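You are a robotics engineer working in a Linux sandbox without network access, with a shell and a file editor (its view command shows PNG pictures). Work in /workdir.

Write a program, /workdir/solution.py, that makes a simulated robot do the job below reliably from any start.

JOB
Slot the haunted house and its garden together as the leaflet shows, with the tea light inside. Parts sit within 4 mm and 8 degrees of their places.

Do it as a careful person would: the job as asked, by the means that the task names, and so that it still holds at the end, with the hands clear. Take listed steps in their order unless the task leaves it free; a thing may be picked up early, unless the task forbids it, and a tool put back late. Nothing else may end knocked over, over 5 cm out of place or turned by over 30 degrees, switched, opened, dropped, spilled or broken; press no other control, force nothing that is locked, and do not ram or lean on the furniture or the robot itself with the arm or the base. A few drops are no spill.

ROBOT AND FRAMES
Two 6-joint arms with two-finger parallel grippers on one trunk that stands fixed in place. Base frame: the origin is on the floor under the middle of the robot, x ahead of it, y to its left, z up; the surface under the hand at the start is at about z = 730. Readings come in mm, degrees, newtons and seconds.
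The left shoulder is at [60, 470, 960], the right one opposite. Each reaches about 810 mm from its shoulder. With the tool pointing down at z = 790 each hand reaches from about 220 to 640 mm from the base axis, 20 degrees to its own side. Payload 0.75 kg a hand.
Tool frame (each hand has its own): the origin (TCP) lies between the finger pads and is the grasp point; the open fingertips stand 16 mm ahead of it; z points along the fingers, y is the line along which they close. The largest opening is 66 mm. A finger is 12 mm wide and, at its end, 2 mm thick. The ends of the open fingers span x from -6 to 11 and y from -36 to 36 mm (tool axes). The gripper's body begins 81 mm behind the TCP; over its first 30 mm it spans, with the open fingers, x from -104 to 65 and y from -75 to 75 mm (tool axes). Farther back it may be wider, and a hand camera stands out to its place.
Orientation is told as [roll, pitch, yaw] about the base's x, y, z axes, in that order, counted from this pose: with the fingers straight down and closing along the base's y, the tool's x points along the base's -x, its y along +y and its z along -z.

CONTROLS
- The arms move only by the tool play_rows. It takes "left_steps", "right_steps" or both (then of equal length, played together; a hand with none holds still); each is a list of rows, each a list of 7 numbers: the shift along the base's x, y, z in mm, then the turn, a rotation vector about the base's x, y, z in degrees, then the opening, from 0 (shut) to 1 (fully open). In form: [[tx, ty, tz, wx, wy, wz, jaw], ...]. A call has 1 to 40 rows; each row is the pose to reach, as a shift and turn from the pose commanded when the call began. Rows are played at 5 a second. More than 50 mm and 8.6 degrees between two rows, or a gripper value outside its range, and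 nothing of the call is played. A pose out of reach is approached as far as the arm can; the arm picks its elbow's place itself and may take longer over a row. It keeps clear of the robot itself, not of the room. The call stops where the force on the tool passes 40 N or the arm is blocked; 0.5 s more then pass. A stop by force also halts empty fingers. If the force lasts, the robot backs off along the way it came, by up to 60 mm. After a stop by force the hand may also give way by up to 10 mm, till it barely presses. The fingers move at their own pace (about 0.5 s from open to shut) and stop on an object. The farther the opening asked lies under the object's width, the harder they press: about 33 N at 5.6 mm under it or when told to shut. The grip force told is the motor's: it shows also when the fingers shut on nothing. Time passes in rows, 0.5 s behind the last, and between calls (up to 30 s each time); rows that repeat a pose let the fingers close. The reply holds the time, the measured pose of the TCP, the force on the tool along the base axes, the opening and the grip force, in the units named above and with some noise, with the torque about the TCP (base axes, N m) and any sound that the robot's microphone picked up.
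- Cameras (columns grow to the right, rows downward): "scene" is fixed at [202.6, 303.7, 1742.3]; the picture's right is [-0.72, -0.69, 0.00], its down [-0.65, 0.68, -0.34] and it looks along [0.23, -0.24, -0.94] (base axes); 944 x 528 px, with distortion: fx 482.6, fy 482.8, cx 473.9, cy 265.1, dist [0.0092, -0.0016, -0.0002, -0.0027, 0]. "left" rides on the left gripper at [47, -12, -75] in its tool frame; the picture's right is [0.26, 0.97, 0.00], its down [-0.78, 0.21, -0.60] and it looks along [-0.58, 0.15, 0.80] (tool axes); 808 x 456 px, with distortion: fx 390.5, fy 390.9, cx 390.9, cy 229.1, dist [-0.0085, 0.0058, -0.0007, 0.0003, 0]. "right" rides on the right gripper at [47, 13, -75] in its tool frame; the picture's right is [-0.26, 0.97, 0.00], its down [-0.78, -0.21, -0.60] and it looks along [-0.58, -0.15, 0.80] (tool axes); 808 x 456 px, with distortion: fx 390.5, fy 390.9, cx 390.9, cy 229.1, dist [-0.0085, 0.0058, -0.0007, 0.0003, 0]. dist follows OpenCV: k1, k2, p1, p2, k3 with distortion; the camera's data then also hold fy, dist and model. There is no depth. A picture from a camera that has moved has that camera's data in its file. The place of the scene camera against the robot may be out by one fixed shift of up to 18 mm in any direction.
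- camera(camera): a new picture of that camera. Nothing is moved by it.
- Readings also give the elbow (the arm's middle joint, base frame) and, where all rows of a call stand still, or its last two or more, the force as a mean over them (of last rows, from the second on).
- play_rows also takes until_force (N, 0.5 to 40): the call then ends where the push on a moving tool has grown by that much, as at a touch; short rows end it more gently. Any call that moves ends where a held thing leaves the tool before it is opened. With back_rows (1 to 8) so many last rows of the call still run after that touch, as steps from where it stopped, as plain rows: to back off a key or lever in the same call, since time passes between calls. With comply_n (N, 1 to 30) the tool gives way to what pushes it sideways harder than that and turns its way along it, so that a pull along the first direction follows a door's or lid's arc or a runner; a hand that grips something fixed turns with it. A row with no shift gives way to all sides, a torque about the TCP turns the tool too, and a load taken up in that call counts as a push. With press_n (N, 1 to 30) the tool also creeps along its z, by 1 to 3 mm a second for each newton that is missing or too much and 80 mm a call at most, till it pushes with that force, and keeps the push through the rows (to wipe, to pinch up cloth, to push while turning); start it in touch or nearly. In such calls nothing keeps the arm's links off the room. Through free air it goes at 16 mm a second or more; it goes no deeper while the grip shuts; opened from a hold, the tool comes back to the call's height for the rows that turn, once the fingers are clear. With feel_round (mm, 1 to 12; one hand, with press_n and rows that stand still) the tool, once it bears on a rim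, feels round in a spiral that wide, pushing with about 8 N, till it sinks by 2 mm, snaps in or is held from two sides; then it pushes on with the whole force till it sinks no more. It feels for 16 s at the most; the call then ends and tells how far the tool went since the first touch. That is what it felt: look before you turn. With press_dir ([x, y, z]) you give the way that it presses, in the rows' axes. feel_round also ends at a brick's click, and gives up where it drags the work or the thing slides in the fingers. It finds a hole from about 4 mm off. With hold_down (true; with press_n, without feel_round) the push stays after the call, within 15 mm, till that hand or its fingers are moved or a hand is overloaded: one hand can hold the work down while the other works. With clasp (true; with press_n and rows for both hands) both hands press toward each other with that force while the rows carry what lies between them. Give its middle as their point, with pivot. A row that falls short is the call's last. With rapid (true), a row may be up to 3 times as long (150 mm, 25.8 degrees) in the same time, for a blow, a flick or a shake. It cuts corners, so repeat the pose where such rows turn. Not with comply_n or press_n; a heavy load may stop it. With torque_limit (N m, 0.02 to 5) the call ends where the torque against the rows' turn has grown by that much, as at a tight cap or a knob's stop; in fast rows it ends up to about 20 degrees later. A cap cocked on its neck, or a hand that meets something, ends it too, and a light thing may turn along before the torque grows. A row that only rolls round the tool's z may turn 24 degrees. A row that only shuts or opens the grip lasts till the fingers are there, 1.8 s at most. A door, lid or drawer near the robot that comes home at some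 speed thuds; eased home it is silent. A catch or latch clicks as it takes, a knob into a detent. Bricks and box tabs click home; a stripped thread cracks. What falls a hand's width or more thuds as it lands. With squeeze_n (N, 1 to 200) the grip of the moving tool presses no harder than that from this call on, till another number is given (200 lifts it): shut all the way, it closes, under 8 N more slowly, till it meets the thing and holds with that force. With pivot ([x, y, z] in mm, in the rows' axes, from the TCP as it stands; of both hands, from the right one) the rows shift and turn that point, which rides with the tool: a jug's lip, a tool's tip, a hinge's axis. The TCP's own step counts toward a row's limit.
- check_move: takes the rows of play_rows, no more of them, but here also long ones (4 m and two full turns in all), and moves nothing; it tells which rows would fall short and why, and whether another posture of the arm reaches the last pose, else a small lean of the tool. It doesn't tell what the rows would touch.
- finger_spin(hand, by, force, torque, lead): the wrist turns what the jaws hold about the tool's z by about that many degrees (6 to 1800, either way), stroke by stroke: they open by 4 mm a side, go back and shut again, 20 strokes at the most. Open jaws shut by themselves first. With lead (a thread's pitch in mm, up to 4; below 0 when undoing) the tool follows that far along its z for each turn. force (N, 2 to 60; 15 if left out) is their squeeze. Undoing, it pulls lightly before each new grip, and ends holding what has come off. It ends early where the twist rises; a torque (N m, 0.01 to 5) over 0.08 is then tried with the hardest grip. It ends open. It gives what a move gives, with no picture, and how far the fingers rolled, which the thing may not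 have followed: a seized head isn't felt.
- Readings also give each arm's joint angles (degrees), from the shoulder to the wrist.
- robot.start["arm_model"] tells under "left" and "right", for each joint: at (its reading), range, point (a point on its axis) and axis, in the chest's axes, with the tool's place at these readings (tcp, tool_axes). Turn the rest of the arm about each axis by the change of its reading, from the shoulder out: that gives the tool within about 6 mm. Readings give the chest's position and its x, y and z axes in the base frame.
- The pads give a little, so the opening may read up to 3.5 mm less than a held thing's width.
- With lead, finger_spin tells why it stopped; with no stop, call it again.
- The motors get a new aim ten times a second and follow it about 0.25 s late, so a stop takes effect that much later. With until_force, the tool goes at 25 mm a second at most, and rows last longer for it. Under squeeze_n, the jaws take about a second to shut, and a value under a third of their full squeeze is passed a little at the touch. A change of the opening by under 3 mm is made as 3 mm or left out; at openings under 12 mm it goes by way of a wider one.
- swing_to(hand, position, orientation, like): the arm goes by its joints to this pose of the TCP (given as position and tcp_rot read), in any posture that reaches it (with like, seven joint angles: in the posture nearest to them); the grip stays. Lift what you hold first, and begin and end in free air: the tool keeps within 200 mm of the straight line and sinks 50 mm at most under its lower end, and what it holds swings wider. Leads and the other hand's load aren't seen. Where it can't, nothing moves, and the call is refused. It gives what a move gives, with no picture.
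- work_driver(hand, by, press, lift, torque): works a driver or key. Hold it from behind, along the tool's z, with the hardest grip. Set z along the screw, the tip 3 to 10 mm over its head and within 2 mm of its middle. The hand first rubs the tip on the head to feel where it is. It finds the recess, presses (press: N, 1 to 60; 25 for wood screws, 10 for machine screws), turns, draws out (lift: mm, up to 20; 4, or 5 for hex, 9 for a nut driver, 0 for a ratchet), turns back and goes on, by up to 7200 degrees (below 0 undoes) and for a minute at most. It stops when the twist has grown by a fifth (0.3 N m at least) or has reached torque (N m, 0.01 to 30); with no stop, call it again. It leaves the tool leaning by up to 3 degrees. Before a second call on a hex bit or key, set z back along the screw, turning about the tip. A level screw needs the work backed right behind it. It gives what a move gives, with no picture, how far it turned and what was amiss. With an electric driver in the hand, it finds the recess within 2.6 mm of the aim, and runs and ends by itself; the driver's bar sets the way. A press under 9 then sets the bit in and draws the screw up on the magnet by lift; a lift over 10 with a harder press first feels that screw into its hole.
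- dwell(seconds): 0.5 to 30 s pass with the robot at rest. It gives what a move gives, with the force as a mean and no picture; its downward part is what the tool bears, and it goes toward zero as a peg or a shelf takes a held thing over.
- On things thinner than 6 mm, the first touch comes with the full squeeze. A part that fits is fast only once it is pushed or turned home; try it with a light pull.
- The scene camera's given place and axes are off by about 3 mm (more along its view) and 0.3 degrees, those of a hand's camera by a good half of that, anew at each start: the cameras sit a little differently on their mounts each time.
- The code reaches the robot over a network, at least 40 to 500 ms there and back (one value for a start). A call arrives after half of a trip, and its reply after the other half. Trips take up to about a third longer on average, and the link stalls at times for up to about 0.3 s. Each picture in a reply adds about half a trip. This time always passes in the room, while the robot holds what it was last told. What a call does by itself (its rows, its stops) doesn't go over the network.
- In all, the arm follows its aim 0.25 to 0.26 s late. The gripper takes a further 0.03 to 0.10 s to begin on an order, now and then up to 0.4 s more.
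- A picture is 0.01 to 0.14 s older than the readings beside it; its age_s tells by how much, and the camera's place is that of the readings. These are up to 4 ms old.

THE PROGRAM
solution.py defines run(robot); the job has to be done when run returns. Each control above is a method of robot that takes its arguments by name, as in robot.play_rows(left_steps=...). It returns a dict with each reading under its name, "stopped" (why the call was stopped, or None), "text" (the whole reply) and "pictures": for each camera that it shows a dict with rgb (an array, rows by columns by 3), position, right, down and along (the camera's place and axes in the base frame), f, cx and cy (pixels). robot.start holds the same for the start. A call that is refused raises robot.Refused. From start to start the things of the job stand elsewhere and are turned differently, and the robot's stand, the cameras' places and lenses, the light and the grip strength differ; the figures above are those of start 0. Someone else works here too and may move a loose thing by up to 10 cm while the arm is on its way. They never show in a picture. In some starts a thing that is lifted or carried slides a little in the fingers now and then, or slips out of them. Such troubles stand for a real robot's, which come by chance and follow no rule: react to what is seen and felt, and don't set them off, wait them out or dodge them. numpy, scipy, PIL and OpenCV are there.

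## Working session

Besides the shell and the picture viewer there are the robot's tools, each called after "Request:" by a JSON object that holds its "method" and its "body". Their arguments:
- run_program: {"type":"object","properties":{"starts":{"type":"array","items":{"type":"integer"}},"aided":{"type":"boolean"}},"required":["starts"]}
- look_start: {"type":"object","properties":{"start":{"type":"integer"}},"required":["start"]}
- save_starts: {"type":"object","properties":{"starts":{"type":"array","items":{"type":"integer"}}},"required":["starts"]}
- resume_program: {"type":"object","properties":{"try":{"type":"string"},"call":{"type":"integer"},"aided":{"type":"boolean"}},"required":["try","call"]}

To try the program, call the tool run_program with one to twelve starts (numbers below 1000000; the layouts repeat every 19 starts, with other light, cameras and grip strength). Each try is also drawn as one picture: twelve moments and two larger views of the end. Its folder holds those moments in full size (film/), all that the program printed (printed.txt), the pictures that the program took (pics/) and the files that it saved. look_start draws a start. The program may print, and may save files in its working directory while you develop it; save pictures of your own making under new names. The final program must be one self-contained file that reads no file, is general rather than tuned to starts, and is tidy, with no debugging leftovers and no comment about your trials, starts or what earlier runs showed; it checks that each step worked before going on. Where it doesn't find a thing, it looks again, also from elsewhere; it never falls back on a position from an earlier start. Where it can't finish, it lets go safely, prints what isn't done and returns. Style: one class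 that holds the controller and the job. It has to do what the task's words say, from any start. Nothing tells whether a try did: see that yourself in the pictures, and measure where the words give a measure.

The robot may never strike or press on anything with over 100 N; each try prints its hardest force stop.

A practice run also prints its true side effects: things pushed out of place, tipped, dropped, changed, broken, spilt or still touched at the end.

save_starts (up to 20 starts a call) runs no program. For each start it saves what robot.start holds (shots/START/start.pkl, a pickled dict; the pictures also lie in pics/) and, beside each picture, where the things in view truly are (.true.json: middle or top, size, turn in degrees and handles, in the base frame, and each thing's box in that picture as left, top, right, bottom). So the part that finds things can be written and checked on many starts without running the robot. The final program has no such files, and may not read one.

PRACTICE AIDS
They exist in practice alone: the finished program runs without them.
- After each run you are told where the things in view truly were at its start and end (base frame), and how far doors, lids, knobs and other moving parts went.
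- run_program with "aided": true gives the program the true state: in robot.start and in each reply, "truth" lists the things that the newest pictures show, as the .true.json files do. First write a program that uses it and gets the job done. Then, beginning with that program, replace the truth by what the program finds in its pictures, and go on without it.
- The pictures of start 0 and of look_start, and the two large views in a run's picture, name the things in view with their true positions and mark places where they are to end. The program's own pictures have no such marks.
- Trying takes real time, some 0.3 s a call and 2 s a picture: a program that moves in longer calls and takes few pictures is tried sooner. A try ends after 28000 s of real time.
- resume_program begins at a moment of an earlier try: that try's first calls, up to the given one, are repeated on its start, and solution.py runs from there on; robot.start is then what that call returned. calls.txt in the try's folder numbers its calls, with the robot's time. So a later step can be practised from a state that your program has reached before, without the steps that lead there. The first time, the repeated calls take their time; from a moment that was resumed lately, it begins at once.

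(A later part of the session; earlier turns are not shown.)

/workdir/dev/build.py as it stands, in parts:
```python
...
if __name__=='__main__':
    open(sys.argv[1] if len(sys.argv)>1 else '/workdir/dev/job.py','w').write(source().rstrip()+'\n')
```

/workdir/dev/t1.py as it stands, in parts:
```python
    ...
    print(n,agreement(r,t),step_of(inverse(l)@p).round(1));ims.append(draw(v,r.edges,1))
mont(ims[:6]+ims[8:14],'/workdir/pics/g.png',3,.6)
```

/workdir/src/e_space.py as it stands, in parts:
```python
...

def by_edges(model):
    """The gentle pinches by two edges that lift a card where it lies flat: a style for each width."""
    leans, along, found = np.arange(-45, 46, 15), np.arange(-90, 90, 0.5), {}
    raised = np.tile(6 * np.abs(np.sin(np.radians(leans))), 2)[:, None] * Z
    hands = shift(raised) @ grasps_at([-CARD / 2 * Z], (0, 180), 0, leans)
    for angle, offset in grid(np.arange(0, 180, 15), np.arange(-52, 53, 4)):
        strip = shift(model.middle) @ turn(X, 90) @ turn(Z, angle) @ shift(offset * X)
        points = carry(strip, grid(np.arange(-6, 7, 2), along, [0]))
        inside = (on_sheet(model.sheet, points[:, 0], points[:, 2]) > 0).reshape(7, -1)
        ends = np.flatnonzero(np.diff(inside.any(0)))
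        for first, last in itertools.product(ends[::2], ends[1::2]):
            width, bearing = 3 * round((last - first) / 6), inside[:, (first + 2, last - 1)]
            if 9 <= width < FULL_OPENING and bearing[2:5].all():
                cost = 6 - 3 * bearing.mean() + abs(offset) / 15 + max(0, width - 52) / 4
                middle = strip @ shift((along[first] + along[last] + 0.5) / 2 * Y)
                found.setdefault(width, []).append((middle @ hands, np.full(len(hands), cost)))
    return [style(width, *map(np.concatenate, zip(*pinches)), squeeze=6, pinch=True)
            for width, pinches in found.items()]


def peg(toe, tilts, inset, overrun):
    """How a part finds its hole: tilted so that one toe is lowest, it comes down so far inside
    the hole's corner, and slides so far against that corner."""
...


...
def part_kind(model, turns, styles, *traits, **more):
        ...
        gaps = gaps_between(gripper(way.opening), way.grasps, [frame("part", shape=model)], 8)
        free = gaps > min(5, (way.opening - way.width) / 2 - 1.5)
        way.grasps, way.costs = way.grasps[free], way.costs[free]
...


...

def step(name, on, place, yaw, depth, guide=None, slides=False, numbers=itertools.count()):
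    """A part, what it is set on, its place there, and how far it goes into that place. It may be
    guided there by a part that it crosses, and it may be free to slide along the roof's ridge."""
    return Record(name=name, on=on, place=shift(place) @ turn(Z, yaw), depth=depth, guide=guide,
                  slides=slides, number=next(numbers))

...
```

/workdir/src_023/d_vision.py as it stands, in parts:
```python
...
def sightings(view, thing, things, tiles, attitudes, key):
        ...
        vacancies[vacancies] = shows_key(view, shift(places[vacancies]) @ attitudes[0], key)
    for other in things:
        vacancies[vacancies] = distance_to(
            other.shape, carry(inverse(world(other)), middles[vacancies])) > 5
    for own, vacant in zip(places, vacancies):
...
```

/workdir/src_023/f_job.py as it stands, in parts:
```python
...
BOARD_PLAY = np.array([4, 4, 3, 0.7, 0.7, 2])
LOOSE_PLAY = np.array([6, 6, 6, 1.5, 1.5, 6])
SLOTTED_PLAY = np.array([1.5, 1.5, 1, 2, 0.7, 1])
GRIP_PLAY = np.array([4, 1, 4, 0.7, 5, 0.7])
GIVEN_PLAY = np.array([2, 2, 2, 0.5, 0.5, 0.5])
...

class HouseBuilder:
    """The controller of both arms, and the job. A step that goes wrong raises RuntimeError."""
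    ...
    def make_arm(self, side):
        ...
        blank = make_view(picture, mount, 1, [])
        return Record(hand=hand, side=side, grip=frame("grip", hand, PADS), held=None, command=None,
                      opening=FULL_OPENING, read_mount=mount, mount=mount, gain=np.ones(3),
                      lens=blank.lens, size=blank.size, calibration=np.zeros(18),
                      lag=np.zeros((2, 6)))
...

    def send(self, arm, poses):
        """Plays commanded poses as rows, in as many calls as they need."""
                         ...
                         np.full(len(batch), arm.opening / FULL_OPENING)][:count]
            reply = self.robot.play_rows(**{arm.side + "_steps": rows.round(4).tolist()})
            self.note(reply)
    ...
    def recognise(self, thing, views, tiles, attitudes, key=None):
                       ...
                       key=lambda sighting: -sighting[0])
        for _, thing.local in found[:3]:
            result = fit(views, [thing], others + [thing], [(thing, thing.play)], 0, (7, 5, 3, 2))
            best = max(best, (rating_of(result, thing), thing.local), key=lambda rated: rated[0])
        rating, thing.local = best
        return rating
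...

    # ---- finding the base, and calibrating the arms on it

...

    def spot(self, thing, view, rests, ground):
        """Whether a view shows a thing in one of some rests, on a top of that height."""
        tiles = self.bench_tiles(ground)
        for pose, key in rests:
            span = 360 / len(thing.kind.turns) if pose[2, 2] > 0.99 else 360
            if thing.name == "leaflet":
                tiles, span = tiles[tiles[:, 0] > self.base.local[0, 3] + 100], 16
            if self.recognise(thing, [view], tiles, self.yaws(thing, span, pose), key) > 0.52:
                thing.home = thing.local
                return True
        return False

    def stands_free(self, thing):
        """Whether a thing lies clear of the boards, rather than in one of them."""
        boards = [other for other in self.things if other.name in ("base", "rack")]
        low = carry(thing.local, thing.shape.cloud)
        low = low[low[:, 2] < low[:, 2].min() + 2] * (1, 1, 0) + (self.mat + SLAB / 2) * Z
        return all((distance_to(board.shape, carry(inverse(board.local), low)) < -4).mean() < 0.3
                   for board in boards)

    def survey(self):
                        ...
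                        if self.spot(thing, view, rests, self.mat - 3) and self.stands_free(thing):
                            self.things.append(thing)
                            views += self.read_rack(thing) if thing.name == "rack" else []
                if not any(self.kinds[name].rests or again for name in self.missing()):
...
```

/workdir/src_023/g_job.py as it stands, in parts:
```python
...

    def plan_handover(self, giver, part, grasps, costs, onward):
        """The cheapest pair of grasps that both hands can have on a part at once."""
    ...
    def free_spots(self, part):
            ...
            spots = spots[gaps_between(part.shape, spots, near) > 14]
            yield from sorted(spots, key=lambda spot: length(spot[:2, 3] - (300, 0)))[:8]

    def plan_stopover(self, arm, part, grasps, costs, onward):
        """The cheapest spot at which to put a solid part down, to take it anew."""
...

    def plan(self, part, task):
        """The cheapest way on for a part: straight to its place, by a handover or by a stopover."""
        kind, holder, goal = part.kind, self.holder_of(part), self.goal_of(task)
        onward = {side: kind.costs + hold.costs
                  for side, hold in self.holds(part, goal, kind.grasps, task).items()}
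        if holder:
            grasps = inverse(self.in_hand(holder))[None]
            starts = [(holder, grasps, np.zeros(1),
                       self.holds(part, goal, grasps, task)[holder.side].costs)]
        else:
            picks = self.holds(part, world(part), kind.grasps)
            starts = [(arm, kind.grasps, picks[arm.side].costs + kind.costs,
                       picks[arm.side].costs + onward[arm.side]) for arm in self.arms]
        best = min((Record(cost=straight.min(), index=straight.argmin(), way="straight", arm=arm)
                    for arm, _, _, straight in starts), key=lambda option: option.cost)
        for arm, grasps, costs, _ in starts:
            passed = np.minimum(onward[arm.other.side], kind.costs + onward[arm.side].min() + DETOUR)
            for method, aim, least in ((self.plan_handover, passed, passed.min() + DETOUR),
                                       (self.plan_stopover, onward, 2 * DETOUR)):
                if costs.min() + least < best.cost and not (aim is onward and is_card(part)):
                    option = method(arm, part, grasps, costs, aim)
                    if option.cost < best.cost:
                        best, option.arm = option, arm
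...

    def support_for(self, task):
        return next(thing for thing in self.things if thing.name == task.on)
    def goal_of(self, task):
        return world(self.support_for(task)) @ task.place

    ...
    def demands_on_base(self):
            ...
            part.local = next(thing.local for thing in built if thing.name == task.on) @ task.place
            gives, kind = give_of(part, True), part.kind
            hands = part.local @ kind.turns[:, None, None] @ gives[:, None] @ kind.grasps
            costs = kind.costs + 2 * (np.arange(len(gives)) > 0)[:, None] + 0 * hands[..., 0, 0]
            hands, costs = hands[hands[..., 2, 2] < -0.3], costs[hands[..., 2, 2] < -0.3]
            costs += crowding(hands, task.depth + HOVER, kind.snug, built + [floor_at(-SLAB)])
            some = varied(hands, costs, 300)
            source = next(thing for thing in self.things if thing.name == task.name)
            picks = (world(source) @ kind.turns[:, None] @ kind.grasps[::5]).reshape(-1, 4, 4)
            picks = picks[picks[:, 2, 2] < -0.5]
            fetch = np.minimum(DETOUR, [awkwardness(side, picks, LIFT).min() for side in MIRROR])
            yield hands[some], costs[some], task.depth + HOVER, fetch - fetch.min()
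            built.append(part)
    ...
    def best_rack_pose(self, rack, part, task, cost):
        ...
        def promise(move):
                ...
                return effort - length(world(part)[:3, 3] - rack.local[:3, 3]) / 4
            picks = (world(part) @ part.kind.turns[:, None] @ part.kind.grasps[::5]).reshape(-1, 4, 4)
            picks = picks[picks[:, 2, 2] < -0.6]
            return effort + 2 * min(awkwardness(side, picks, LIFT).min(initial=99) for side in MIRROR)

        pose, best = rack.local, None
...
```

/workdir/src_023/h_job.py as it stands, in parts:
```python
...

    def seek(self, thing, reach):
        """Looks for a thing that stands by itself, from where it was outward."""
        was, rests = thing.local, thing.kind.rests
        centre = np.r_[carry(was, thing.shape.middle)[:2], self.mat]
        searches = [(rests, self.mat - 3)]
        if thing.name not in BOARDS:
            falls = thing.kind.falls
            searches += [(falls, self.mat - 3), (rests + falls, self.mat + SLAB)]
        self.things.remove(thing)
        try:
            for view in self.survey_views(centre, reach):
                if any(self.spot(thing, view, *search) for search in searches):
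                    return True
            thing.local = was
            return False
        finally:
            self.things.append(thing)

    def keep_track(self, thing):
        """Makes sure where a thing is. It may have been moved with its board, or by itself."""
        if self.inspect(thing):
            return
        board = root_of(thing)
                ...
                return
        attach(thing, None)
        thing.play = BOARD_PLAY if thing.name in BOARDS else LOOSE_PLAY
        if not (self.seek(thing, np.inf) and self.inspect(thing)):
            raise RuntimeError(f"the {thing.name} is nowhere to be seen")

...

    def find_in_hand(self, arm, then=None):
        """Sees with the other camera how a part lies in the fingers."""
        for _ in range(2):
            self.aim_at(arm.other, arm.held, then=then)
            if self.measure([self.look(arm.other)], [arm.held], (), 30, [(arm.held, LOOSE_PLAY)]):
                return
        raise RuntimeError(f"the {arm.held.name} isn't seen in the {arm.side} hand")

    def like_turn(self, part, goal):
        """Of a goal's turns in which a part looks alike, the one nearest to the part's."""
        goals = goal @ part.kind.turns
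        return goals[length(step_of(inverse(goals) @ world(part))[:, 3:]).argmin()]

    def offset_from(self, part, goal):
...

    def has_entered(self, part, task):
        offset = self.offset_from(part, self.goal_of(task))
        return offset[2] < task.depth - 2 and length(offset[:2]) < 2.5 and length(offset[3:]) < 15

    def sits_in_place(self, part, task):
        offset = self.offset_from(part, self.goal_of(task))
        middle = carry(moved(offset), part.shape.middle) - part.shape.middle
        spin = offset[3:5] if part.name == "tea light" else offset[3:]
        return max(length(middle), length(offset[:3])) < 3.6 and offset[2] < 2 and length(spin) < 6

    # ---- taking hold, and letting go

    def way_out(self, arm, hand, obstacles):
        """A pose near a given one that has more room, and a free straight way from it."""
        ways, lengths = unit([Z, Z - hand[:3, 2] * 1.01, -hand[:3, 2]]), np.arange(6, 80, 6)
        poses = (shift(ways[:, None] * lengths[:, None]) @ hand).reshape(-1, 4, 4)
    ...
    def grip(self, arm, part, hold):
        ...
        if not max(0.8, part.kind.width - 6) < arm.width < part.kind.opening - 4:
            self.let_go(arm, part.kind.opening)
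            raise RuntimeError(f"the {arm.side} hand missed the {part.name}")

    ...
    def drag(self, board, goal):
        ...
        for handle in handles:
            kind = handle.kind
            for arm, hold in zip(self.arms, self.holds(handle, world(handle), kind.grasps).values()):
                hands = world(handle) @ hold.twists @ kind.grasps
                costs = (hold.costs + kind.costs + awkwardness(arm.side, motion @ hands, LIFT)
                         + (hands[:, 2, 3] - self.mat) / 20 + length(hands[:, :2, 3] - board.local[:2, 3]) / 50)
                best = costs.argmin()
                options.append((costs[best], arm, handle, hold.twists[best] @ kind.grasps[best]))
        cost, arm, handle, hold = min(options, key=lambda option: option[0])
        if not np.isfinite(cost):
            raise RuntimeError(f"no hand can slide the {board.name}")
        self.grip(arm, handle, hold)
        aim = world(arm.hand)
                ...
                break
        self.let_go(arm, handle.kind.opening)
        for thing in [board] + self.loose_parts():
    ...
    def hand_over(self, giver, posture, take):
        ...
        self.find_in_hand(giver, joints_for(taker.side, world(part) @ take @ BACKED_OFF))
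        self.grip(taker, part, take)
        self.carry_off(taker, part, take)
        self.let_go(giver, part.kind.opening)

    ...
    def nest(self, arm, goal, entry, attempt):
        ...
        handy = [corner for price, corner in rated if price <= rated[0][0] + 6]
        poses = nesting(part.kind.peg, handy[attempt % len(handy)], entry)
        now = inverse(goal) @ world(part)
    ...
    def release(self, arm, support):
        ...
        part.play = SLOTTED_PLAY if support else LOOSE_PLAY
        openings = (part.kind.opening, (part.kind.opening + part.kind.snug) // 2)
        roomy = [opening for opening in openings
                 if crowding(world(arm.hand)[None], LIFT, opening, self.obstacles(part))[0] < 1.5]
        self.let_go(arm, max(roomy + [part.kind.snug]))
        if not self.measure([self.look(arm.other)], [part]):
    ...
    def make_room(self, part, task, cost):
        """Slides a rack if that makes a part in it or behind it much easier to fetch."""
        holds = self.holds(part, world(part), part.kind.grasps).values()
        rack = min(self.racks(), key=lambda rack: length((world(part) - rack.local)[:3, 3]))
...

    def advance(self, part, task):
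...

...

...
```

```bash
cd /workdir; cat > /tmp/e2.py <<'EOF'
import sys; sys.path.insert(0,'/workdir/dev')
from ed import *
E='e_space.py'
fn(E,'by_edges','''
def by_edges(model):
    """The gentle pinches by two edges that lift a card where it lies flat: a style for each width."""
    leans, across, along = np.arange(-45, 46, 15), np.arange(-6, 7, 2), np.arange(-90, 90, 0.5)
    raised = np.tile(6 * np.abs(np.sin(np.radians(leans))), 2)[:, None] * Z
    hands, found = shift(raised) @ grasps_at([-CARD / 2 * Z], (0, 180), 0, leans), {}
    for angle, offset in grid(np.arange(0, 180, 15), np.arange(-51, 52, 3)):
        strip = shift(model.middle) @ turn(X, 90) @ turn(Z, angle) @ shift(offset * X)
        points = carry(strip, grid(across, along, [0]))
        inside = (on_sheet(model.sheet, points[:, 0], points[:, 2]) > 0).reshape(len(across), -1)
        ends = np.flatnonzero(np.diff(inside.any(0)))
        for first, last in itertools.product(ends[::2], ends[1::2]):
            width, bearing = 3 * round((last - first) / 6), inside[:, (first + 2, last - 1)]
            opposed = across[bearing.all(1)]
            if 9 <= width < FULL_OPENING and len(opposed) and abs(opposed.mean()) < 4.5:
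                cost = (6 - 3 * bearing.mean() + abs(opposed.mean()) / 4 + abs(offset) / 15
                        + max(0, width - 52) / 4)
                middle = strip @ shift((along[first] + along[last] + 0.5) / 2 * Y)
                found.setdefault(width, []).append((middle @ hands, np.full(len(hands), cost)))
    return [style(width, *map(np.concatenate, zip(*pinches)), squeeze=6, pinch=True)
            for width, pinches in found.items()]
''')
sub(E,"free = gaps > min(5, (way.opening - way.width) / 2 - 1.5)","free = gaps > (min(2, (way.opening - way.width) / 2 - 1.5) if way.pinch else 5)")
EOF
python3 /tmp/e2.py; python3 dev/build.py; cd dev; cat > /tmp/pv.py <<'EOF'
import sys; sys.path.insert(0,'/workdir/dev')
import time,job as J,numpy as np,cv2
t=time.time();K=J.kinds();print(time.time()-t)
ims=[]
for n,k in K.items():
    if k.shape.sheet is None: continue
    print(n,[(s.width,len(s.grasps),round(float(s.costs.min()),1)) for s in k.styles])
    im=np.repeat(np.uint8((k.shape.sheet>0)*120+40)[...,None],3,2)
    for s in k.styles[1:]:
        for g,c in zip(s.grasps,s.costs):
            if abs(g[1,2])>.99:
                p=J.carry(g,[(2.5,-s.width/2,16),(2.5,s.width/2,16)])[:,[0,2]]*2+250
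                cv2.line(im,tuple(p[0].astype(int)),tuple(p[1].astype(int)),(0,int(np.clip(255-(c-3)*50,0,255)),int(np.clip((c-3)*50,0,255))),1)
    ims.append(im[200:500,110:390][::-1])
cv2.imwrite('/workdir/pics/g.png',np.vstack([np.hstack(ims[:5]),np.hstack(ims[5:])]))
EOF
python3 /tmp/pv.py
```

```text
5.554786205291748
door wall [(3.0, 2555, 0.0), (48, 50, 7.1), (63, 28, 11.2), (54, 6, 6.6), (24, 20, 9.3), (45, 191, 5.2)]
window wall [(3.0, 2624, 0.1), (48, 24, 7.1), (21, 34, 3.0), (42, 90, 4.0)]
side wall [(3.0, 4037, 0.2), (63, 462, 5.8)]
bat [(3.0, 1515, 0.1), (42, 112, 4.5), (18, 146, 5.3), (39, 19, 6.5), (30, 6, 7.8), (54, 84, 6.2), (36, 3, 6.5), (12, 21, 6.9), (57, 70, 6.7)]
black tree [(3.0, 2976, 0.2), (63, 173, 8.0), (60, 8, 8.6), (48, 56, 6.5), (36, 42, 8.6), (33, 42, 8.3), (30, 6, 7.0), (39, 28, 9.3), (21, 73, 4.0)]
brown tree [(3.0, 2528, 0.1), (63, 125, 7.5), (60, 40, 8.1), (48, 82, 6.1), (30, 4, 7.4), (45, 28, 8.5), (42, 28, 8.9), (39, 14, 9.0), (36, 14, 9.3), (21, 64, 4.4)]
gravestone [(3.0, 2382, 0.1), (54, 126, 4.4), (45, 4, 6.9), (48, 56, 5.1), (36, 42, 6.1), (21, 16, 6.6), (33, 154, 3.0)]
pumpkin [(3.0, 2301, 0.1), (51, 42, 3.9), (42, 239, 4.3), (45, 241, 4.3), (15, 4, 6.6)]
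ghost [(3.0, 3249, 0.1), (36, 116, 5.3), (63, 12, 9.0), (39, 196, 5.3), (33, 28, 7.7), (30, 32, 4.7), (24, 4, 7.7), (42, 42, 6.2)]
fence [(3.0, 4106, 0.1), (33, 82, 6.5), (42, 155, 4.3), (39, 14, 4.7), (45, 28, 7.4), (36, 56, 8.3), (48, 88, 4.7), (60, 61, 6.9), (57, 8, 8.4), (51, 6, 7.1)]
```

View /workdir/pics/g.png

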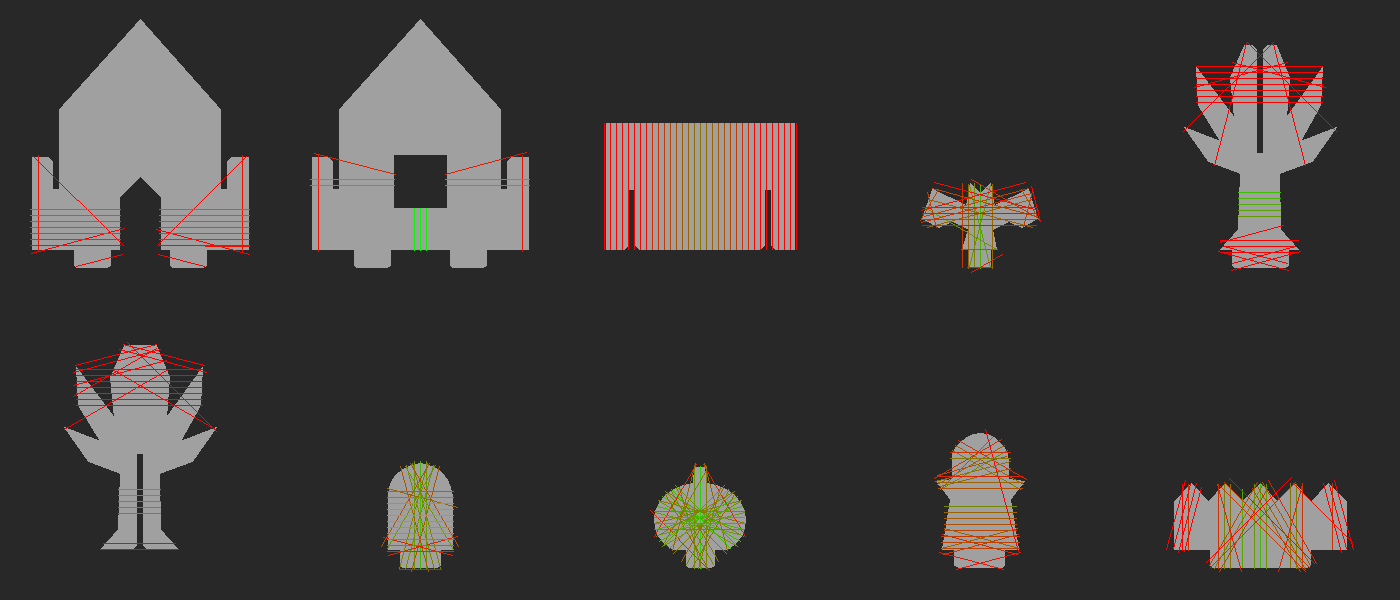

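```bash
cd /workdir; cat > /tmp/e3.py <<'EOF'
import sys; sys.path.insert(0,'/workdir/dev')
from ed import *
G,H,F,D='g_job.py','h_job.py','f_job.py','d_vision.py'
fn(G,'holds','''
    def holds(self, part, pose, style, task=None):
        """For each arm: what the grasps of a style cost for lifting a part from a pose, or for
        setting it there in a task, and how the part is best turned for each. Infinite where the
        arm can't."""
        gives = give_of(part, bool(task))
        twists = (part.kind.turns[:, None] @ gives).reshape(-1, 4, 4)
        rise, opening = (task.depth + HOVER, style.snug) if task else (LIFT, style.opening)
        ground = min(self.mat, carry(pose, part.shape.cloud)[:, 2].min())
        obstacles = [floor_at(ground)] + self.obstacles(part)[1:]
        costs = np.full((2, len(twists), len(style.grasps)), np.inf)
        for k, twist in enumerate(() if task and style.pinch else twists):
            hands = shift(7 * style.pinch * Z) @ pose @ twist @ style.grasps
            for arm, own in zip(self.arms, costs):
                own[k] = awkwardness(arm.side, hands, rise) + 2 * bool(k % len(gives))
            near = costs[:, k].min(0) < costs[:, :k].min(1, initial=np.inf).max(0)
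            costs[:, k, near] += crowding(hands[near], max(rise, LIFT), opening, obstacles)
            costs[:, k, ~near] = np.inf
        return {arm.side: Record(costs=own.min(0), twists=twists[own.argmin(0)])
                for arm, own in zip(self.arms, costs)}

    def as_held(self, arm):
        """An arm's style, with the one grasp that it has."""
        grasps = inverse(self.in_hand(arm))[None]
        return Record(**{**vars(arm.style), "grasps": grasps, "costs": np.zeros(1)})

    def starts(self, part):
        """For each arm and style: the costs of the grasps with which a part's way may begin."""
        holder = self.holder_of(part)
        if holder:
            return [Record(arm=holder, style=self.as_held(holder), costs=np.zeros(1),
                           twists=np.eye(4)[None])]
        return [Record(arm=arm, style=style, costs=hold.costs + style.costs, twists=hold.twists)
                for style in part.kind.styles if lies_flat(part) or not style.pinch
                for arm, hold in zip(self.arms, self.holds(part, world(part), style).values())]
''')
fn(G,'plan_handover','''
    def plan_handover(self, part, start, onward):
        """The cheapest pair of grasps that both hands can have on a part at once."""
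        usual, turns, best = part.kind.styles[0], part.kind.turns, Record(cost=np.inf)
        usable = varied(usual.grasps, onward, 250)
        takes = (turns[:, None] @ usual.grasps[usable]).reshape(-1, 4, 4)
        for k in varied(start.style.grasps, start.costs, 600):
            grasp = start.style.grasps[k]
            totals = start.costs[k] + np.tile(onward[usable], len(turns)) + DETOUR
            totals += np.maximum(0, 130 - angle_between(takes[:, :3, 2], grasp[:3, 2])) / 30
            hopeful = np.flatnonzero((totals < best.cost - 0.3)
                                     & (length(takes[:, :3, 3] - grasp[:3, 3]) > 22))
            holder = [frame("gripper", None, grasp, shape=gripper(start.style.opening))]
            gaps = gaps_between(gripper(usual.opening), takes[hopeful], holder, 14)
            totals = np.where(gaps > 4, totals[hopeful] + (14 - gaps) ** 2 / 25, np.inf)
            if totals.min(initial=np.inf) < best.cost - 0.3:
                take = takes[hopeful[totals.argmin()]]
                posture = self.meeting_place(start.arm, part, grasp, take)
                if posture is not None:
                    best = Record(cost=totals.min(), start=start, index=k, way="handover",
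                                  take=take, posture=posture)
        return best
''')
sub(G,"(300, 0)))[:8]","(300, 0)))[:12]")
fn(G,'plan_stopover','''
    def plan_stopover(self, part, start, onward):
        """The cheapest spot at which to put a solid part down, to take it anew."""
        best = Record(cost=np.inf)
        for spot in self.free_spots(part):
            task = step(part.name, "base", inverse(world(self.base)) @ spot, 0)
            there = self.holds(part, spot, start.style, task)[start.arm.side].costs
            there = there + start.costs + 1.5 * DETOUR
            if there.min() < best.cost:
                cost = there.min() + min((hold.costs + onward[side]).min() for side, hold
                                         in self.holds(part, spot, part.kind.styles[0]).items())
                if cost < best.cost:
                    best = Record(cost=cost, start=start, index=there.argmin(), way="stopover",
                                  task=task)
        return best
''')
fn(G,'plan','''
    def plan(self, part, task):
        """The cheapest way on for a part: straight to its place, by a handover or by a stopover."""
        usual, goal, options = part.kind.styles[0], self.goal_of(task), []
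        settings = self.holds(part, goal, usual, task)
        onward = {side: usual.costs + hold.costs for side, hold in settings.items()}
        starts = sorted(self.starts(part), key=lambda start: start.costs.min())
        for start in starts:
            own = settings if start.style is usual else self.holds(part, goal, start.style, task)
            costs = start.costs + own[start.arm.side].costs
            options.append(Record(cost=costs.min(), start=start, index=costs.argmin(),
                                  way="straight"))
        for start in starts:
            arm, least = start.arm, start.costs.min() + DETOUR
            passed = np.minimum(onward[arm.other.side],
                                usual.costs + onward[arm.side].min() + DETOUR)
            if least + passed.min() < min(option.cost for option in options):
                options.append(self.plan_handover(part, start, passed))
            if least + DETOUR < min(option.cost for option in options) and not is_card(part):
                options.append(self.plan_stopover(part, start, onward))
        return min(options, key=lambda option: option.cost)
''')
fn(G,'support_for','''
    def named(self, name):
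        return next(thing for thing in self.things if thing.name == name)
''')
sub(G,"world(self.support_for(task)) @ task.place","world(self.named(task.on)) @ task.place")
sub(H,"self.support_for(task)","self.named(task.on)",0)
sub(G,'''            gives, kind = give_of(part, True), part.kind
            hands = part.local @ kind.turns[:, None, None] @ gives[:, None] @ kind.grasps
            costs = kind.costs + 2 * (np.arange(len(gives)) > 0)[:, None] + 0 * hands[..., 0, 0]
''','''            gives, usual = give_of(part, True), part.kind.styles[0]
            hands = part.local @ part.kind.turns[:, None, None] @ gives[:, None] @ usual.grasps
            costs = usual.costs + 2 * (np.arange(len(gives)) > 0)[:, None] + 0 * hands[..., 0, 0]
''')
sub(G,"task.depth + HOVER, kind.snug, built","task.depth + HOVER, usual.snug, built")
sub(G,'''            source = next(thing for thing in self.things if thing.name == task.name)
            picks = (world(source) @ kind.turns[:, None] @ kind.grasps[::5]).reshape(-1, 4, 4)
            picks = picks[picks[:, 2, 2] < -0.5]
            fetch = np.minimum(DETOUR, [awkwardness(side, picks, LIFT).min() for side in MIRROR])
''','''            fetch = np.minimum(DETOUR, reach_costs(self.named(task.name)))
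''')
sub(G,'''            picks = (world(part) @ part.kind.turns[:, None] @ part.kind.grasps[::5]).reshape(-1, 4, 4)
            picks = picks[picks[:, 2, 2] < -0.6]
            return effort + 2 * min(awkwardness(side, picks, LIFT).min(initial=99) for side in MIRROR)
''','''            return effort + 2 * min(reach_costs(part))
''')
E='e_space.py'
sub(E,'''def step(name, on, place, yaw, depth,''','''def reach_costs(part):
    """Roughly, how awkward it is for each arm to take a part from above."""
    hands = world(part) @ part.kind.turns[:, None] @ part.kind.styles[0].grasps[::5]
    hands = hands[hands[..., 2, 2] < -0.55]
    return [awkwardness(side, hands, LIFT).min(initial=99) for side in MIRROR]


def at(x, y, z, yaw=0):
    return shift((x, y, z)) @ turn(Z, yaw)


def step(name, on, place, depth,''')
sub(E,'''place=shift(place) @ turn(Z, yaw), depth=depth, guide=guide,
                  slides=slides, number=next(numbers))''','''place=place, depth=depth, guide=guide, slides=slides,
                  number=next(numbers))''')
import re
p='/workdir/src/e_space.py';s=open(p).read()
s=re.sub(r'(step\("[a-z ]+", "[a-z ]+", )\(([^)]*)\), (\d+),',lambda m:m[1]+'at(%s%s),'%(m[2],', '+m[3] if m[3]!='0' else ''),s);open(p,'w').write(s)

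# ---- f_job
sub(F,'''PADS), held=None, command=None,
''','''PADS), held=None, command=None,
                      style=None,
''')
sub(F,"def send(self, arm, poses):","def send(self, arm, poses, **options):")
sub(F,'''rows.round(4).tolist()})''','''rows.round(4).tolist()}, **options)''')
sub(F,'''LOOSE_PLAY = np.array([6, 6, 6, 1.5, 1.5, 6])
''','''LOOSE_PLAY = np.array([6, 6, 6, 1.5, 1.5, 6])
FALLEN_PLAY = np.array([6, 6, 6, 8, 8, 8])
''')
sub(F,'''    # ---- finding the base, and''','''    def views_round(self, focus):
        """Pictures of a point: from above, then from sides that are as unlike as can be."""
        arm, sights = self.idle_arm(focus), []
        self.set_opening(arm, FULL_OPENING)
        for _ in range(4):
            choices = self.viewpoints(arm, focus, 260, 330, 150)
            alongs = unit(focus - (tool_pose(arm.side, choices) @ arm.mount)[:, :3, 3])
            novelty = np.min([angle_between(alongs, sight) for sight in sights] or 0, axis=0)
            self.travel(arm, *choices[np.argsort(0.6 * angle_between(alongs, -Z) - novelty)[:5]])
            sights.append(unit(focus - (world(arm.hand) @ arm.mount)[:3, 3]))
            yield self.look(arm)

    # ---- finding the base, and''')
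fn(F,'spot','''
    def spot(self, thing, view, rests, ground):
        """Whether a view shows a thing in one of some rests, on a top of that height."""
        tiles, best = self.bench_tiles(ground), (0.52, None)
        for pose, key in rests:
            span = 360 / len(thing.kind.turns) if pose[2, 2] > 0.99 else 360
            if thing.name == "leaflet":
                tiles, span = tiles[tiles[:, 0] > self.base.local[0, 3] + 100], 16
            rating = self.recognise(thing, [view], tiles, self.yaws(thing, span, pose), key)
            best = max(best, (rating, thing.local), key=lambda rated: rated[0])
        if best[1] is not None:
            thing.local = best[1]
        return best[1] is not None

    def board_under(self, thing):
        spot = np.r_[carry(world(thing), thing.shape.middle)[:2], self.mat + SLAB / 2]
        return next((board for board in [self.base] + self.racks()
                     if distance_to(board.shape, carry(inverse(board.local), spot[None])) < 0), None)
''')
sub(F,'''                            self.things.append(thing)
                            views +=''','''                            thing.home = thing.local
                            self.things.append(thing)
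                            views +=''')
sub(F,'''        for _, thing.local in found[:3]:
            result = fit(views, [thing], others + [thing], [(thing, thing.play)], 0, (7, 5, 3, 2))
            best = max(best, (rating_of(result, thing), thing.local), key=lambda rated: rated[0])
''','''        twins = [carry(world(other), other.shape.middle) for other in others
                 if other.name == thing.name]
        for _, thing.local in found[:3]:
            result = fit(views, [thing], others + [thing], [(thing, thing.play)], 0, (7, 5, 3, 2))
            if all(length(carry(thing.local, thing.shape.middle) - twin) > 15 for twin in twins):
                best = max(best, (rating_of(result, thing), thing.local), key=lambda rated: rated[0])
''')
sub(D,'''            other.shape, carry(inverse(world(other)), middles[vacancies])) > 5''','''            other.shape, carry(inverse(world(other)), middles[vacancies])) > least''')
sub(D,'''    for other in things:
        vacancies[vacancies] = distance_to(''','''    for other in things:
        least = 0 if other.name in BOARDS else 3
        vacancies[vacancies] = distance_to(''')

# ---- h_job
fn(H,'seek','''
    def seek(self, thing, reach):
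        """Looks for a thing that stands by itself: round where it was, then farther out."""
        was, kind, rests = thing.local, thing.kind, thing.kind.rests
        centre = np.r_[carry(was, thing.shape.middle)[:2], self.mat]
        for view in itertools.chain(self.views_round(centre), self.survey_views(centre, reach)):
            searches = [(rests + kind.falls, self.mat - 3)]
            if thing.name not in BOARDS:
                boards = [self.base] + self.racks()
                self.measure([view], [], boards)
                nearest = min(boards, key=lambda board: length(board.local[:3, 3] - centre))
                searches += [(rests + kind.falls, nearest.local[2, 3])]
            if is_card(thing):
                searches += [([(shift(-thing.home[:3, 3]) @ thing.home, kind.key)], thing.home[2, 3])]
            for search in searches:
                if self.spot(thing, view, *search):
                    attach(thing, self.board_under(thing) if is_card(thing) else None)
                    if self.inspect(thing):
                        return True
                thing.parent, thing.local = None, was
        return False
''')
sub(H,'''        attach(thing, None)
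        thing.play = BOARD_PLAY if thing.name in BOARDS else LOOSE_PLAY
        if not (self.seek(thing, np.inf) and self.inspect(thing)):
''','''        loosen(thing)
        if not self.seek(thing, np.inf):
''')
sub(F,'''class HouseBuilder:''','''def loosen(thing):
    """Lets a thing stand by itself, where it is."""
    attach(thing, None)
    thing.play = BOARD_PLAY if thing.name in BOARDS else FALLEN_PLAY if is_card(thing) else LOOSE_PLAY


class HouseBuilder:''')
fn(H,'find_in_hand','''
    def find_in_hand(self, arm, then=None):
        """Sees with the other camera how a part lies in the fingers; it may have swivelled."""
        part, pose = arm.held, arm.held.local
        for swivels in ([0], sorted(range(-90, 91, 15), key=abs)):
            self.aim_at(arm.other, part, then=then)
            view = self.look(arm.other)
            for part.local in turn(Y, np.array(swivels)) @ pose:
                if self.measure([view], [part], (), 30, [(part, FALLEN_PLAY)]):
                    return
            part.local = pose
        raise RuntimeError(f"the {part.name} isn't seen in the {arm.side} hand")
''')
fn(H,'has_entered','''
    def has_entered(self, part, task):
        offset = self.offset_from(part, self.goal_of(task))
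        room = 2.5 + offset[2] / 30 * bool(task.guide) + 5 * (task.name == "roof")
        return offset[2] < task.depth - 2 and length(offset[:2]) < room and length(offset[3:]) < 15
''')
fn(H,'sits_in_place','''
    def sits_in_place(self, part, task):
        """Whether a part is well within its bounds, both on its support and over the base."""
        for goal in (self.goal_of(task), self.ideal_of(task)):
            offset = self.offset_from(part, goal)
            middle = carry(moved(offset), part.shape.middle) - part.shape.middle
            spin = offset[3:5] if part.name == "tea light" else offset[3:]
            if max(length(middle), length(offset[:3])) > 3.5 or offset[2] > 2 or length(spin) > 6:
                return False
        return True
''')
fn(H,'grip','''
    def grip(self, arm, part, style, hold):
        """Closes the fingers on a part, with the hand at a pose in the part's frame."""
        giver = self.holder_of(part)
        self.set_opening(arm, style.opening)
        obstacles = self.obstacles(None) + (self.bodies(giver) if giver else [])
        above = inverse(world(part)) @ shift(7 * style.pinch * Z) @ world(part) @ hold
        stand_off = inverse(world(part)) @ self.way_out(arm, world(part) @ above, obstacles)
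        self.travel(arm, joints_for(arm.side, world(part) @ stand_off))
        free = [(part, GIVEN_PLAY)] if giver else None
        if not self.measure([self.look(arm)], [], [part], 24, free) and not giver:
            raise RuntimeError(f"the {part.name} isn't where it was")
        poses = between(world(part) @ stand_off, world(part) @ above,
                        (0, 0, 0.1, 0.25, 0.4, 0.55, 0.7, 0.8, 0.9, 0.96, 1))
        if style.pinch:
            self.trace(arm, np.vstack([poses, straddling(world(part) @ hold, style)]), True)
            self.glide(arm, shift(-0.7 * Z) @ world(arm.hand), touching=True)
        else:
            self.trace(arm, poses)
        arm.opening, arm.style = 0, style
        self.send(arm, [arm.command], squeeze_n=style.squeeze)
        if not self.holds_on(arm) or arm.width > style.opening - 1.5:
            self.let_go(arm, style.opening)
            raise RuntimeError(f"the {arm.side} hand missed the {part.name}")

    def holds_on(self, arm):
        return arm.width > max(0.8, arm.style.width - 7)
''')
sub(E,'''def peg(toe,''','''def straddling(hand, style):
    """The poses by which open fingers come down on the ground at both sides of a flat card. Where
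    it barely fits between them, one comes down first and pushes it clear of the other."""
    aside = max(0, 5.5 - (style.opening - style.width) / 2)
    stages = [(aside, 7, 1), (aside, -1.5, 1), (-aside, -1.5, 1), (-aside, -3, 0), (-aside, -3, 0)]
    sideways, heights, tilts = (np.interp(np.arange(23), (0, 7, 14, 20, 22), values)
                                for values in zip(*stages))
    leaning = about((0, style.opening / 2, FINGERTIP), turn(X, 1.3 * aside * tilts))
    return shift(heights[:, None] * Z) @ hand @ shift(sideways[:, None] * Y) @ leaning


def peg(toe,''')
sub(H,'''            self.let_go(arm, part.kind.opening)
            attach(part, board)''','''            self.let_go(arm, arm.style.opening)
            attach(part, board)''')
sub(H,'''            kind = handle.kind
            for arm, hold in zip(self.arms, self.holds(handle, world(handle), kind.grasps).values()):
                hands = world(handle) @ hold.twists @ kind.grasps
                costs = (hold.costs + kind.costs + awkwardness(arm.side, motion @ hands, LIFT)
                         + (hands[:, 2, 3] - self.mat) / 20 + length(hands[:, :2, 3] - board.local[:2, 3]) / 50)
                best = costs.argmin()
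                options.append((costs[best], arm, handle, hold.twists[best] @ kind.grasps[best]))
''','''            for start in self.starts(handle)[:2]:
                holds = start.twists @ start.style.grasps
                hands = world(handle) @ holds
                costs = (start.costs + awkwardness(start.arm.side, motion @ hands, LIFT)
                         + (hands[:, 2, 3] - self.mat) / 20
                         + length(hands[:, :2, 3] - board.local[:2, 3]) / 50)
                options.append((costs.min(), start.arm, handle, holds[costs.argmin()]))
''')
sub(H,"self.grip(arm, handle, hold)","self.grip(arm, handle, handle.kind.styles[0], hold)")
sub(H,"self.let_go(arm, handle.kind.opening)","self.let_go(arm, arm.style.opening)")
sub(H,"self.grip(taker, part, take)","self.grip(taker, part, part.kind.styles[0], take)")
sub(H,"self.let_go(giver, part.kind.opening)","self.let_go(giver, giver.style.opening)")
sub(H,"poses = nesting(part.kind.peg, handy[attempt % len(handy)], entry)","poses = nesting(part.kind.peg, handy[attempt % len(handy)], entry, 1 + attempt / 8)")
fn(H,'seat','''
    def true_up(self, arm, goal):
        """Slides the roof along its ridge, by itself or by the part in its chimney."""
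        aim = shift(0.5 * Z) @ world(arm.hand)
        for _ in range(5):
            self.glide(arm, aim, 1, True)
            miss = (inverse(goal) @ world(arm.held))[1, 3]
            if abs(miss) < 0.7:
                return
            aim = shift(-miss * goal[:3, 1]) @ aim

    def seat(self, arm, task):
        """Brings a held part over its place and works it home, while the other hand watches."""
        part, support, entry = arm.held, self.named(task.on), task.depth
        guide = self.named(task.guide or task.on)
        twist = self.holds(part, self.goal_of(task), self.as_held(arm), task)[arm.side].twists[0]
        entered = self.has_entered(part, task)
        if not entered:
            hover = shift((entry + HOVER) * Z) @ self.goal_of(task) @ twist
            self.travel(arm, joints_for(arm.side, hover @ inverse(self.in_hand(arm))))
        self.aim_at(arm.other, part, [support if entered else guide])
        self.watch(arm, support if entered else guide)
        for attempt in range(6):
            goal = self.goal_of(task) @ twist
            before, entered = self.offset_from(part, goal), self.has_entered(part, task)
            if not entered and part.kind.peg and entry:
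                entered = self.nest(arm, goal, entry, attempt) < entry - 1.5
            elif not entered:
                mouth = self.like_turn(part, world(guide) @ turn(Z, 90)) if task.guide else goal
                heights = np.r_[before[2], max(before[2], entry + 8), entry + 6, entry + 4]
                self.carry_through(arm, mouth, shift(heights[:, None] * Z))
                entered = True
            ideal = self.like_turn(part, self.ideal_of(task))
            if entered:
                self.work_down(arm, ideal, min(attempt / 2, 1.5))
            if entered and task.slides:
                self.true_up(arm, ideal)
            self.watch(arm, support if self.has_entered(part, task) else guide)
            offset = self.offset_from(part, self.goal_of(task))
            at_rest = abs(offset[2] - before[2]) < 0.8
            if task.slides and attempt < 3 and abs(self.offset_from(part, self.ideal_of(task))[1]) > 1.6:
                continue
            if offset[2] < (2.2 if at_rest else 1.2) and length(offset[:2]) < 2.5:
                return
        raise RuntimeError(f"the {part.name} doesn't go home")
''')
sub(H,'''        openings = (part.kind.opening, (part.kind.opening + part.kind.snug) // 2)
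''','''        openings = (arm.style.opening, (arm.style.opening + arm.style.snug) // 2)
''')
sub(H,"max(roomy + [part.kind.snug])","max(roomy + [arm.style.snug])")
sub(H,'''        holds = self.holds(part, world(part), part.kind.grasps).values()
''','')
sub(H,'''        if (min(hold.costs.min() for hold in holds) > 4.5
                and any(''','''        if (min(start.costs.min() for start in self.starts(part)) > 5 + 5 * lies_flat(part)
                and any(''')
fn(H,'advance','''
    def advance(self, part, task):
        """Does the next thing that brings a part nearer to its place."""
        plan, holder = self.plan(part, task), self.holder_of(part)
        if not holder and self.make_room(part, task, plan.cost):
            return
        if not np.isfinite(plan.cost):
            raise RuntimeError(f"no grasp takes the {part.name} to its place")
        arm, style = plan.start.arm, plan.start.style
        if not holder:
            board, grasp = part.parent, style.grasps[plan.index]
            self.grip(arm, part, style, plan.start.twists[plan.index] @ grasp)
            self.carry_off(arm, part, grasp)
            if not (plan.way == "straight" and self.has_entered(part, task)):
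                self.lift(arm, None if style.pinch else board)
        if plan.way == "handover":
            self.hand_over(arm, plan.posture, plan.take)
        elif plan.way == "stopover":
            self.seat(arm, plan.task)
            self.release(arm, None)
        else:
            self.seat(arm, task)
            self.release(arm, self.named(task.on))
''')
sub(H,'''            if part and arm.width < max(0.8, part.kind.width - 6):
                attach(part, None)
                arm.held, part.play = None, LOOSE_PLAY
''','''            if part and not self.holds_on(arm):
                loosen(part)
                low = carry(part.local, part.shape.cloud)[:, 2].min()
                arm.held, part.local = None, shift((self.mat + 2 - low) * Z) @ part.local
''')
sub(H,'''        for task in LEAFLET[1:]:
            part = self.set_parts.get(task.number)
            if part and not (self.measure(views, [part], search=0) and self.sits_in_place(part, task)
                             or self.inspect(part) and self.sits_in_place(part, task)):
                del self.set_parts[task.number]
        return True
''','''        for task in LEAFLET[1:]:
            part = self.set_parts[task.number]
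            if not (self.measure(views, [part], search=0) and self.sits_in_place(part, task)
                    or self.inspect(part) and self.sits_in_place(part, task)):
                shifted.append((task, part))
        for task, part in shifted:
            if not (task.slides and self.has_entered(part, task)
                    and any(other.on == task.name for other, _ in shifted)):
                del self.set_parts[task.number]
        return True
''')
sub(H,'''        views = []
        for arm in self.arms:
            self.aim_at(arm, self.base)''','''        views, shifted = [], []
        for arm in self.arms:
            self.aim_at(arm, self.base)''')
sub(H,'''        attach(part, None)
        self.let_go(arm, part.kind.opening)''','''        loosen(part)
        self.let_go(arm, arm.style.opening)''')
EOF
python3 /tmp/e3.py; python3 dev/build.py; grep -n "kind\.\(grasps\|opening\|costs\|snug\|width\)\|support_for" src/*.py; tail -22 src/e_space.py
```

```text
LEAFLET = [
    step("tea light", "base", at(-15, 38, -4), 4),
    step("window wall", "base", at(-15, 72, 0), TAB),
    step("door wall", "base", at(-15, 4, 0), TAB),
    step("side wall", "base", at(-57, 38, 0, 90), 62),
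    step("side wall", "base", at(27, 38, 0, 90), 62),
    step("roof", "base", at(-15, 38, 55.5), 12, slides=True),
    step("bat", "roof", at(0, 0, 84.4), TAB, slides=True),
    step("tower", "base", at(-116, 50, -10), 10),
    step("cap", "tower", at(0, 0, 114), 9),
    step("black tree", "base", at(98, 52, 0), TAB),
    step("brown tree", "base", at(98, 52, 0, 90), 102, guide="black tree"),
    step("gravestone", "base", at(56, -38, 0), TAB),
    step("gravestone", "base", at(116, -38, 0), TAB),
    step("pumpkin", "base", at(-62, -38, 0), TAB),
    step("ghost", "base", at(-118, -38, 0), TAB),
    step("fence", "base", at(-95, -82, 0), TAB),
    step("fence", "base", at(84, -82, 0), TAB),
]
```

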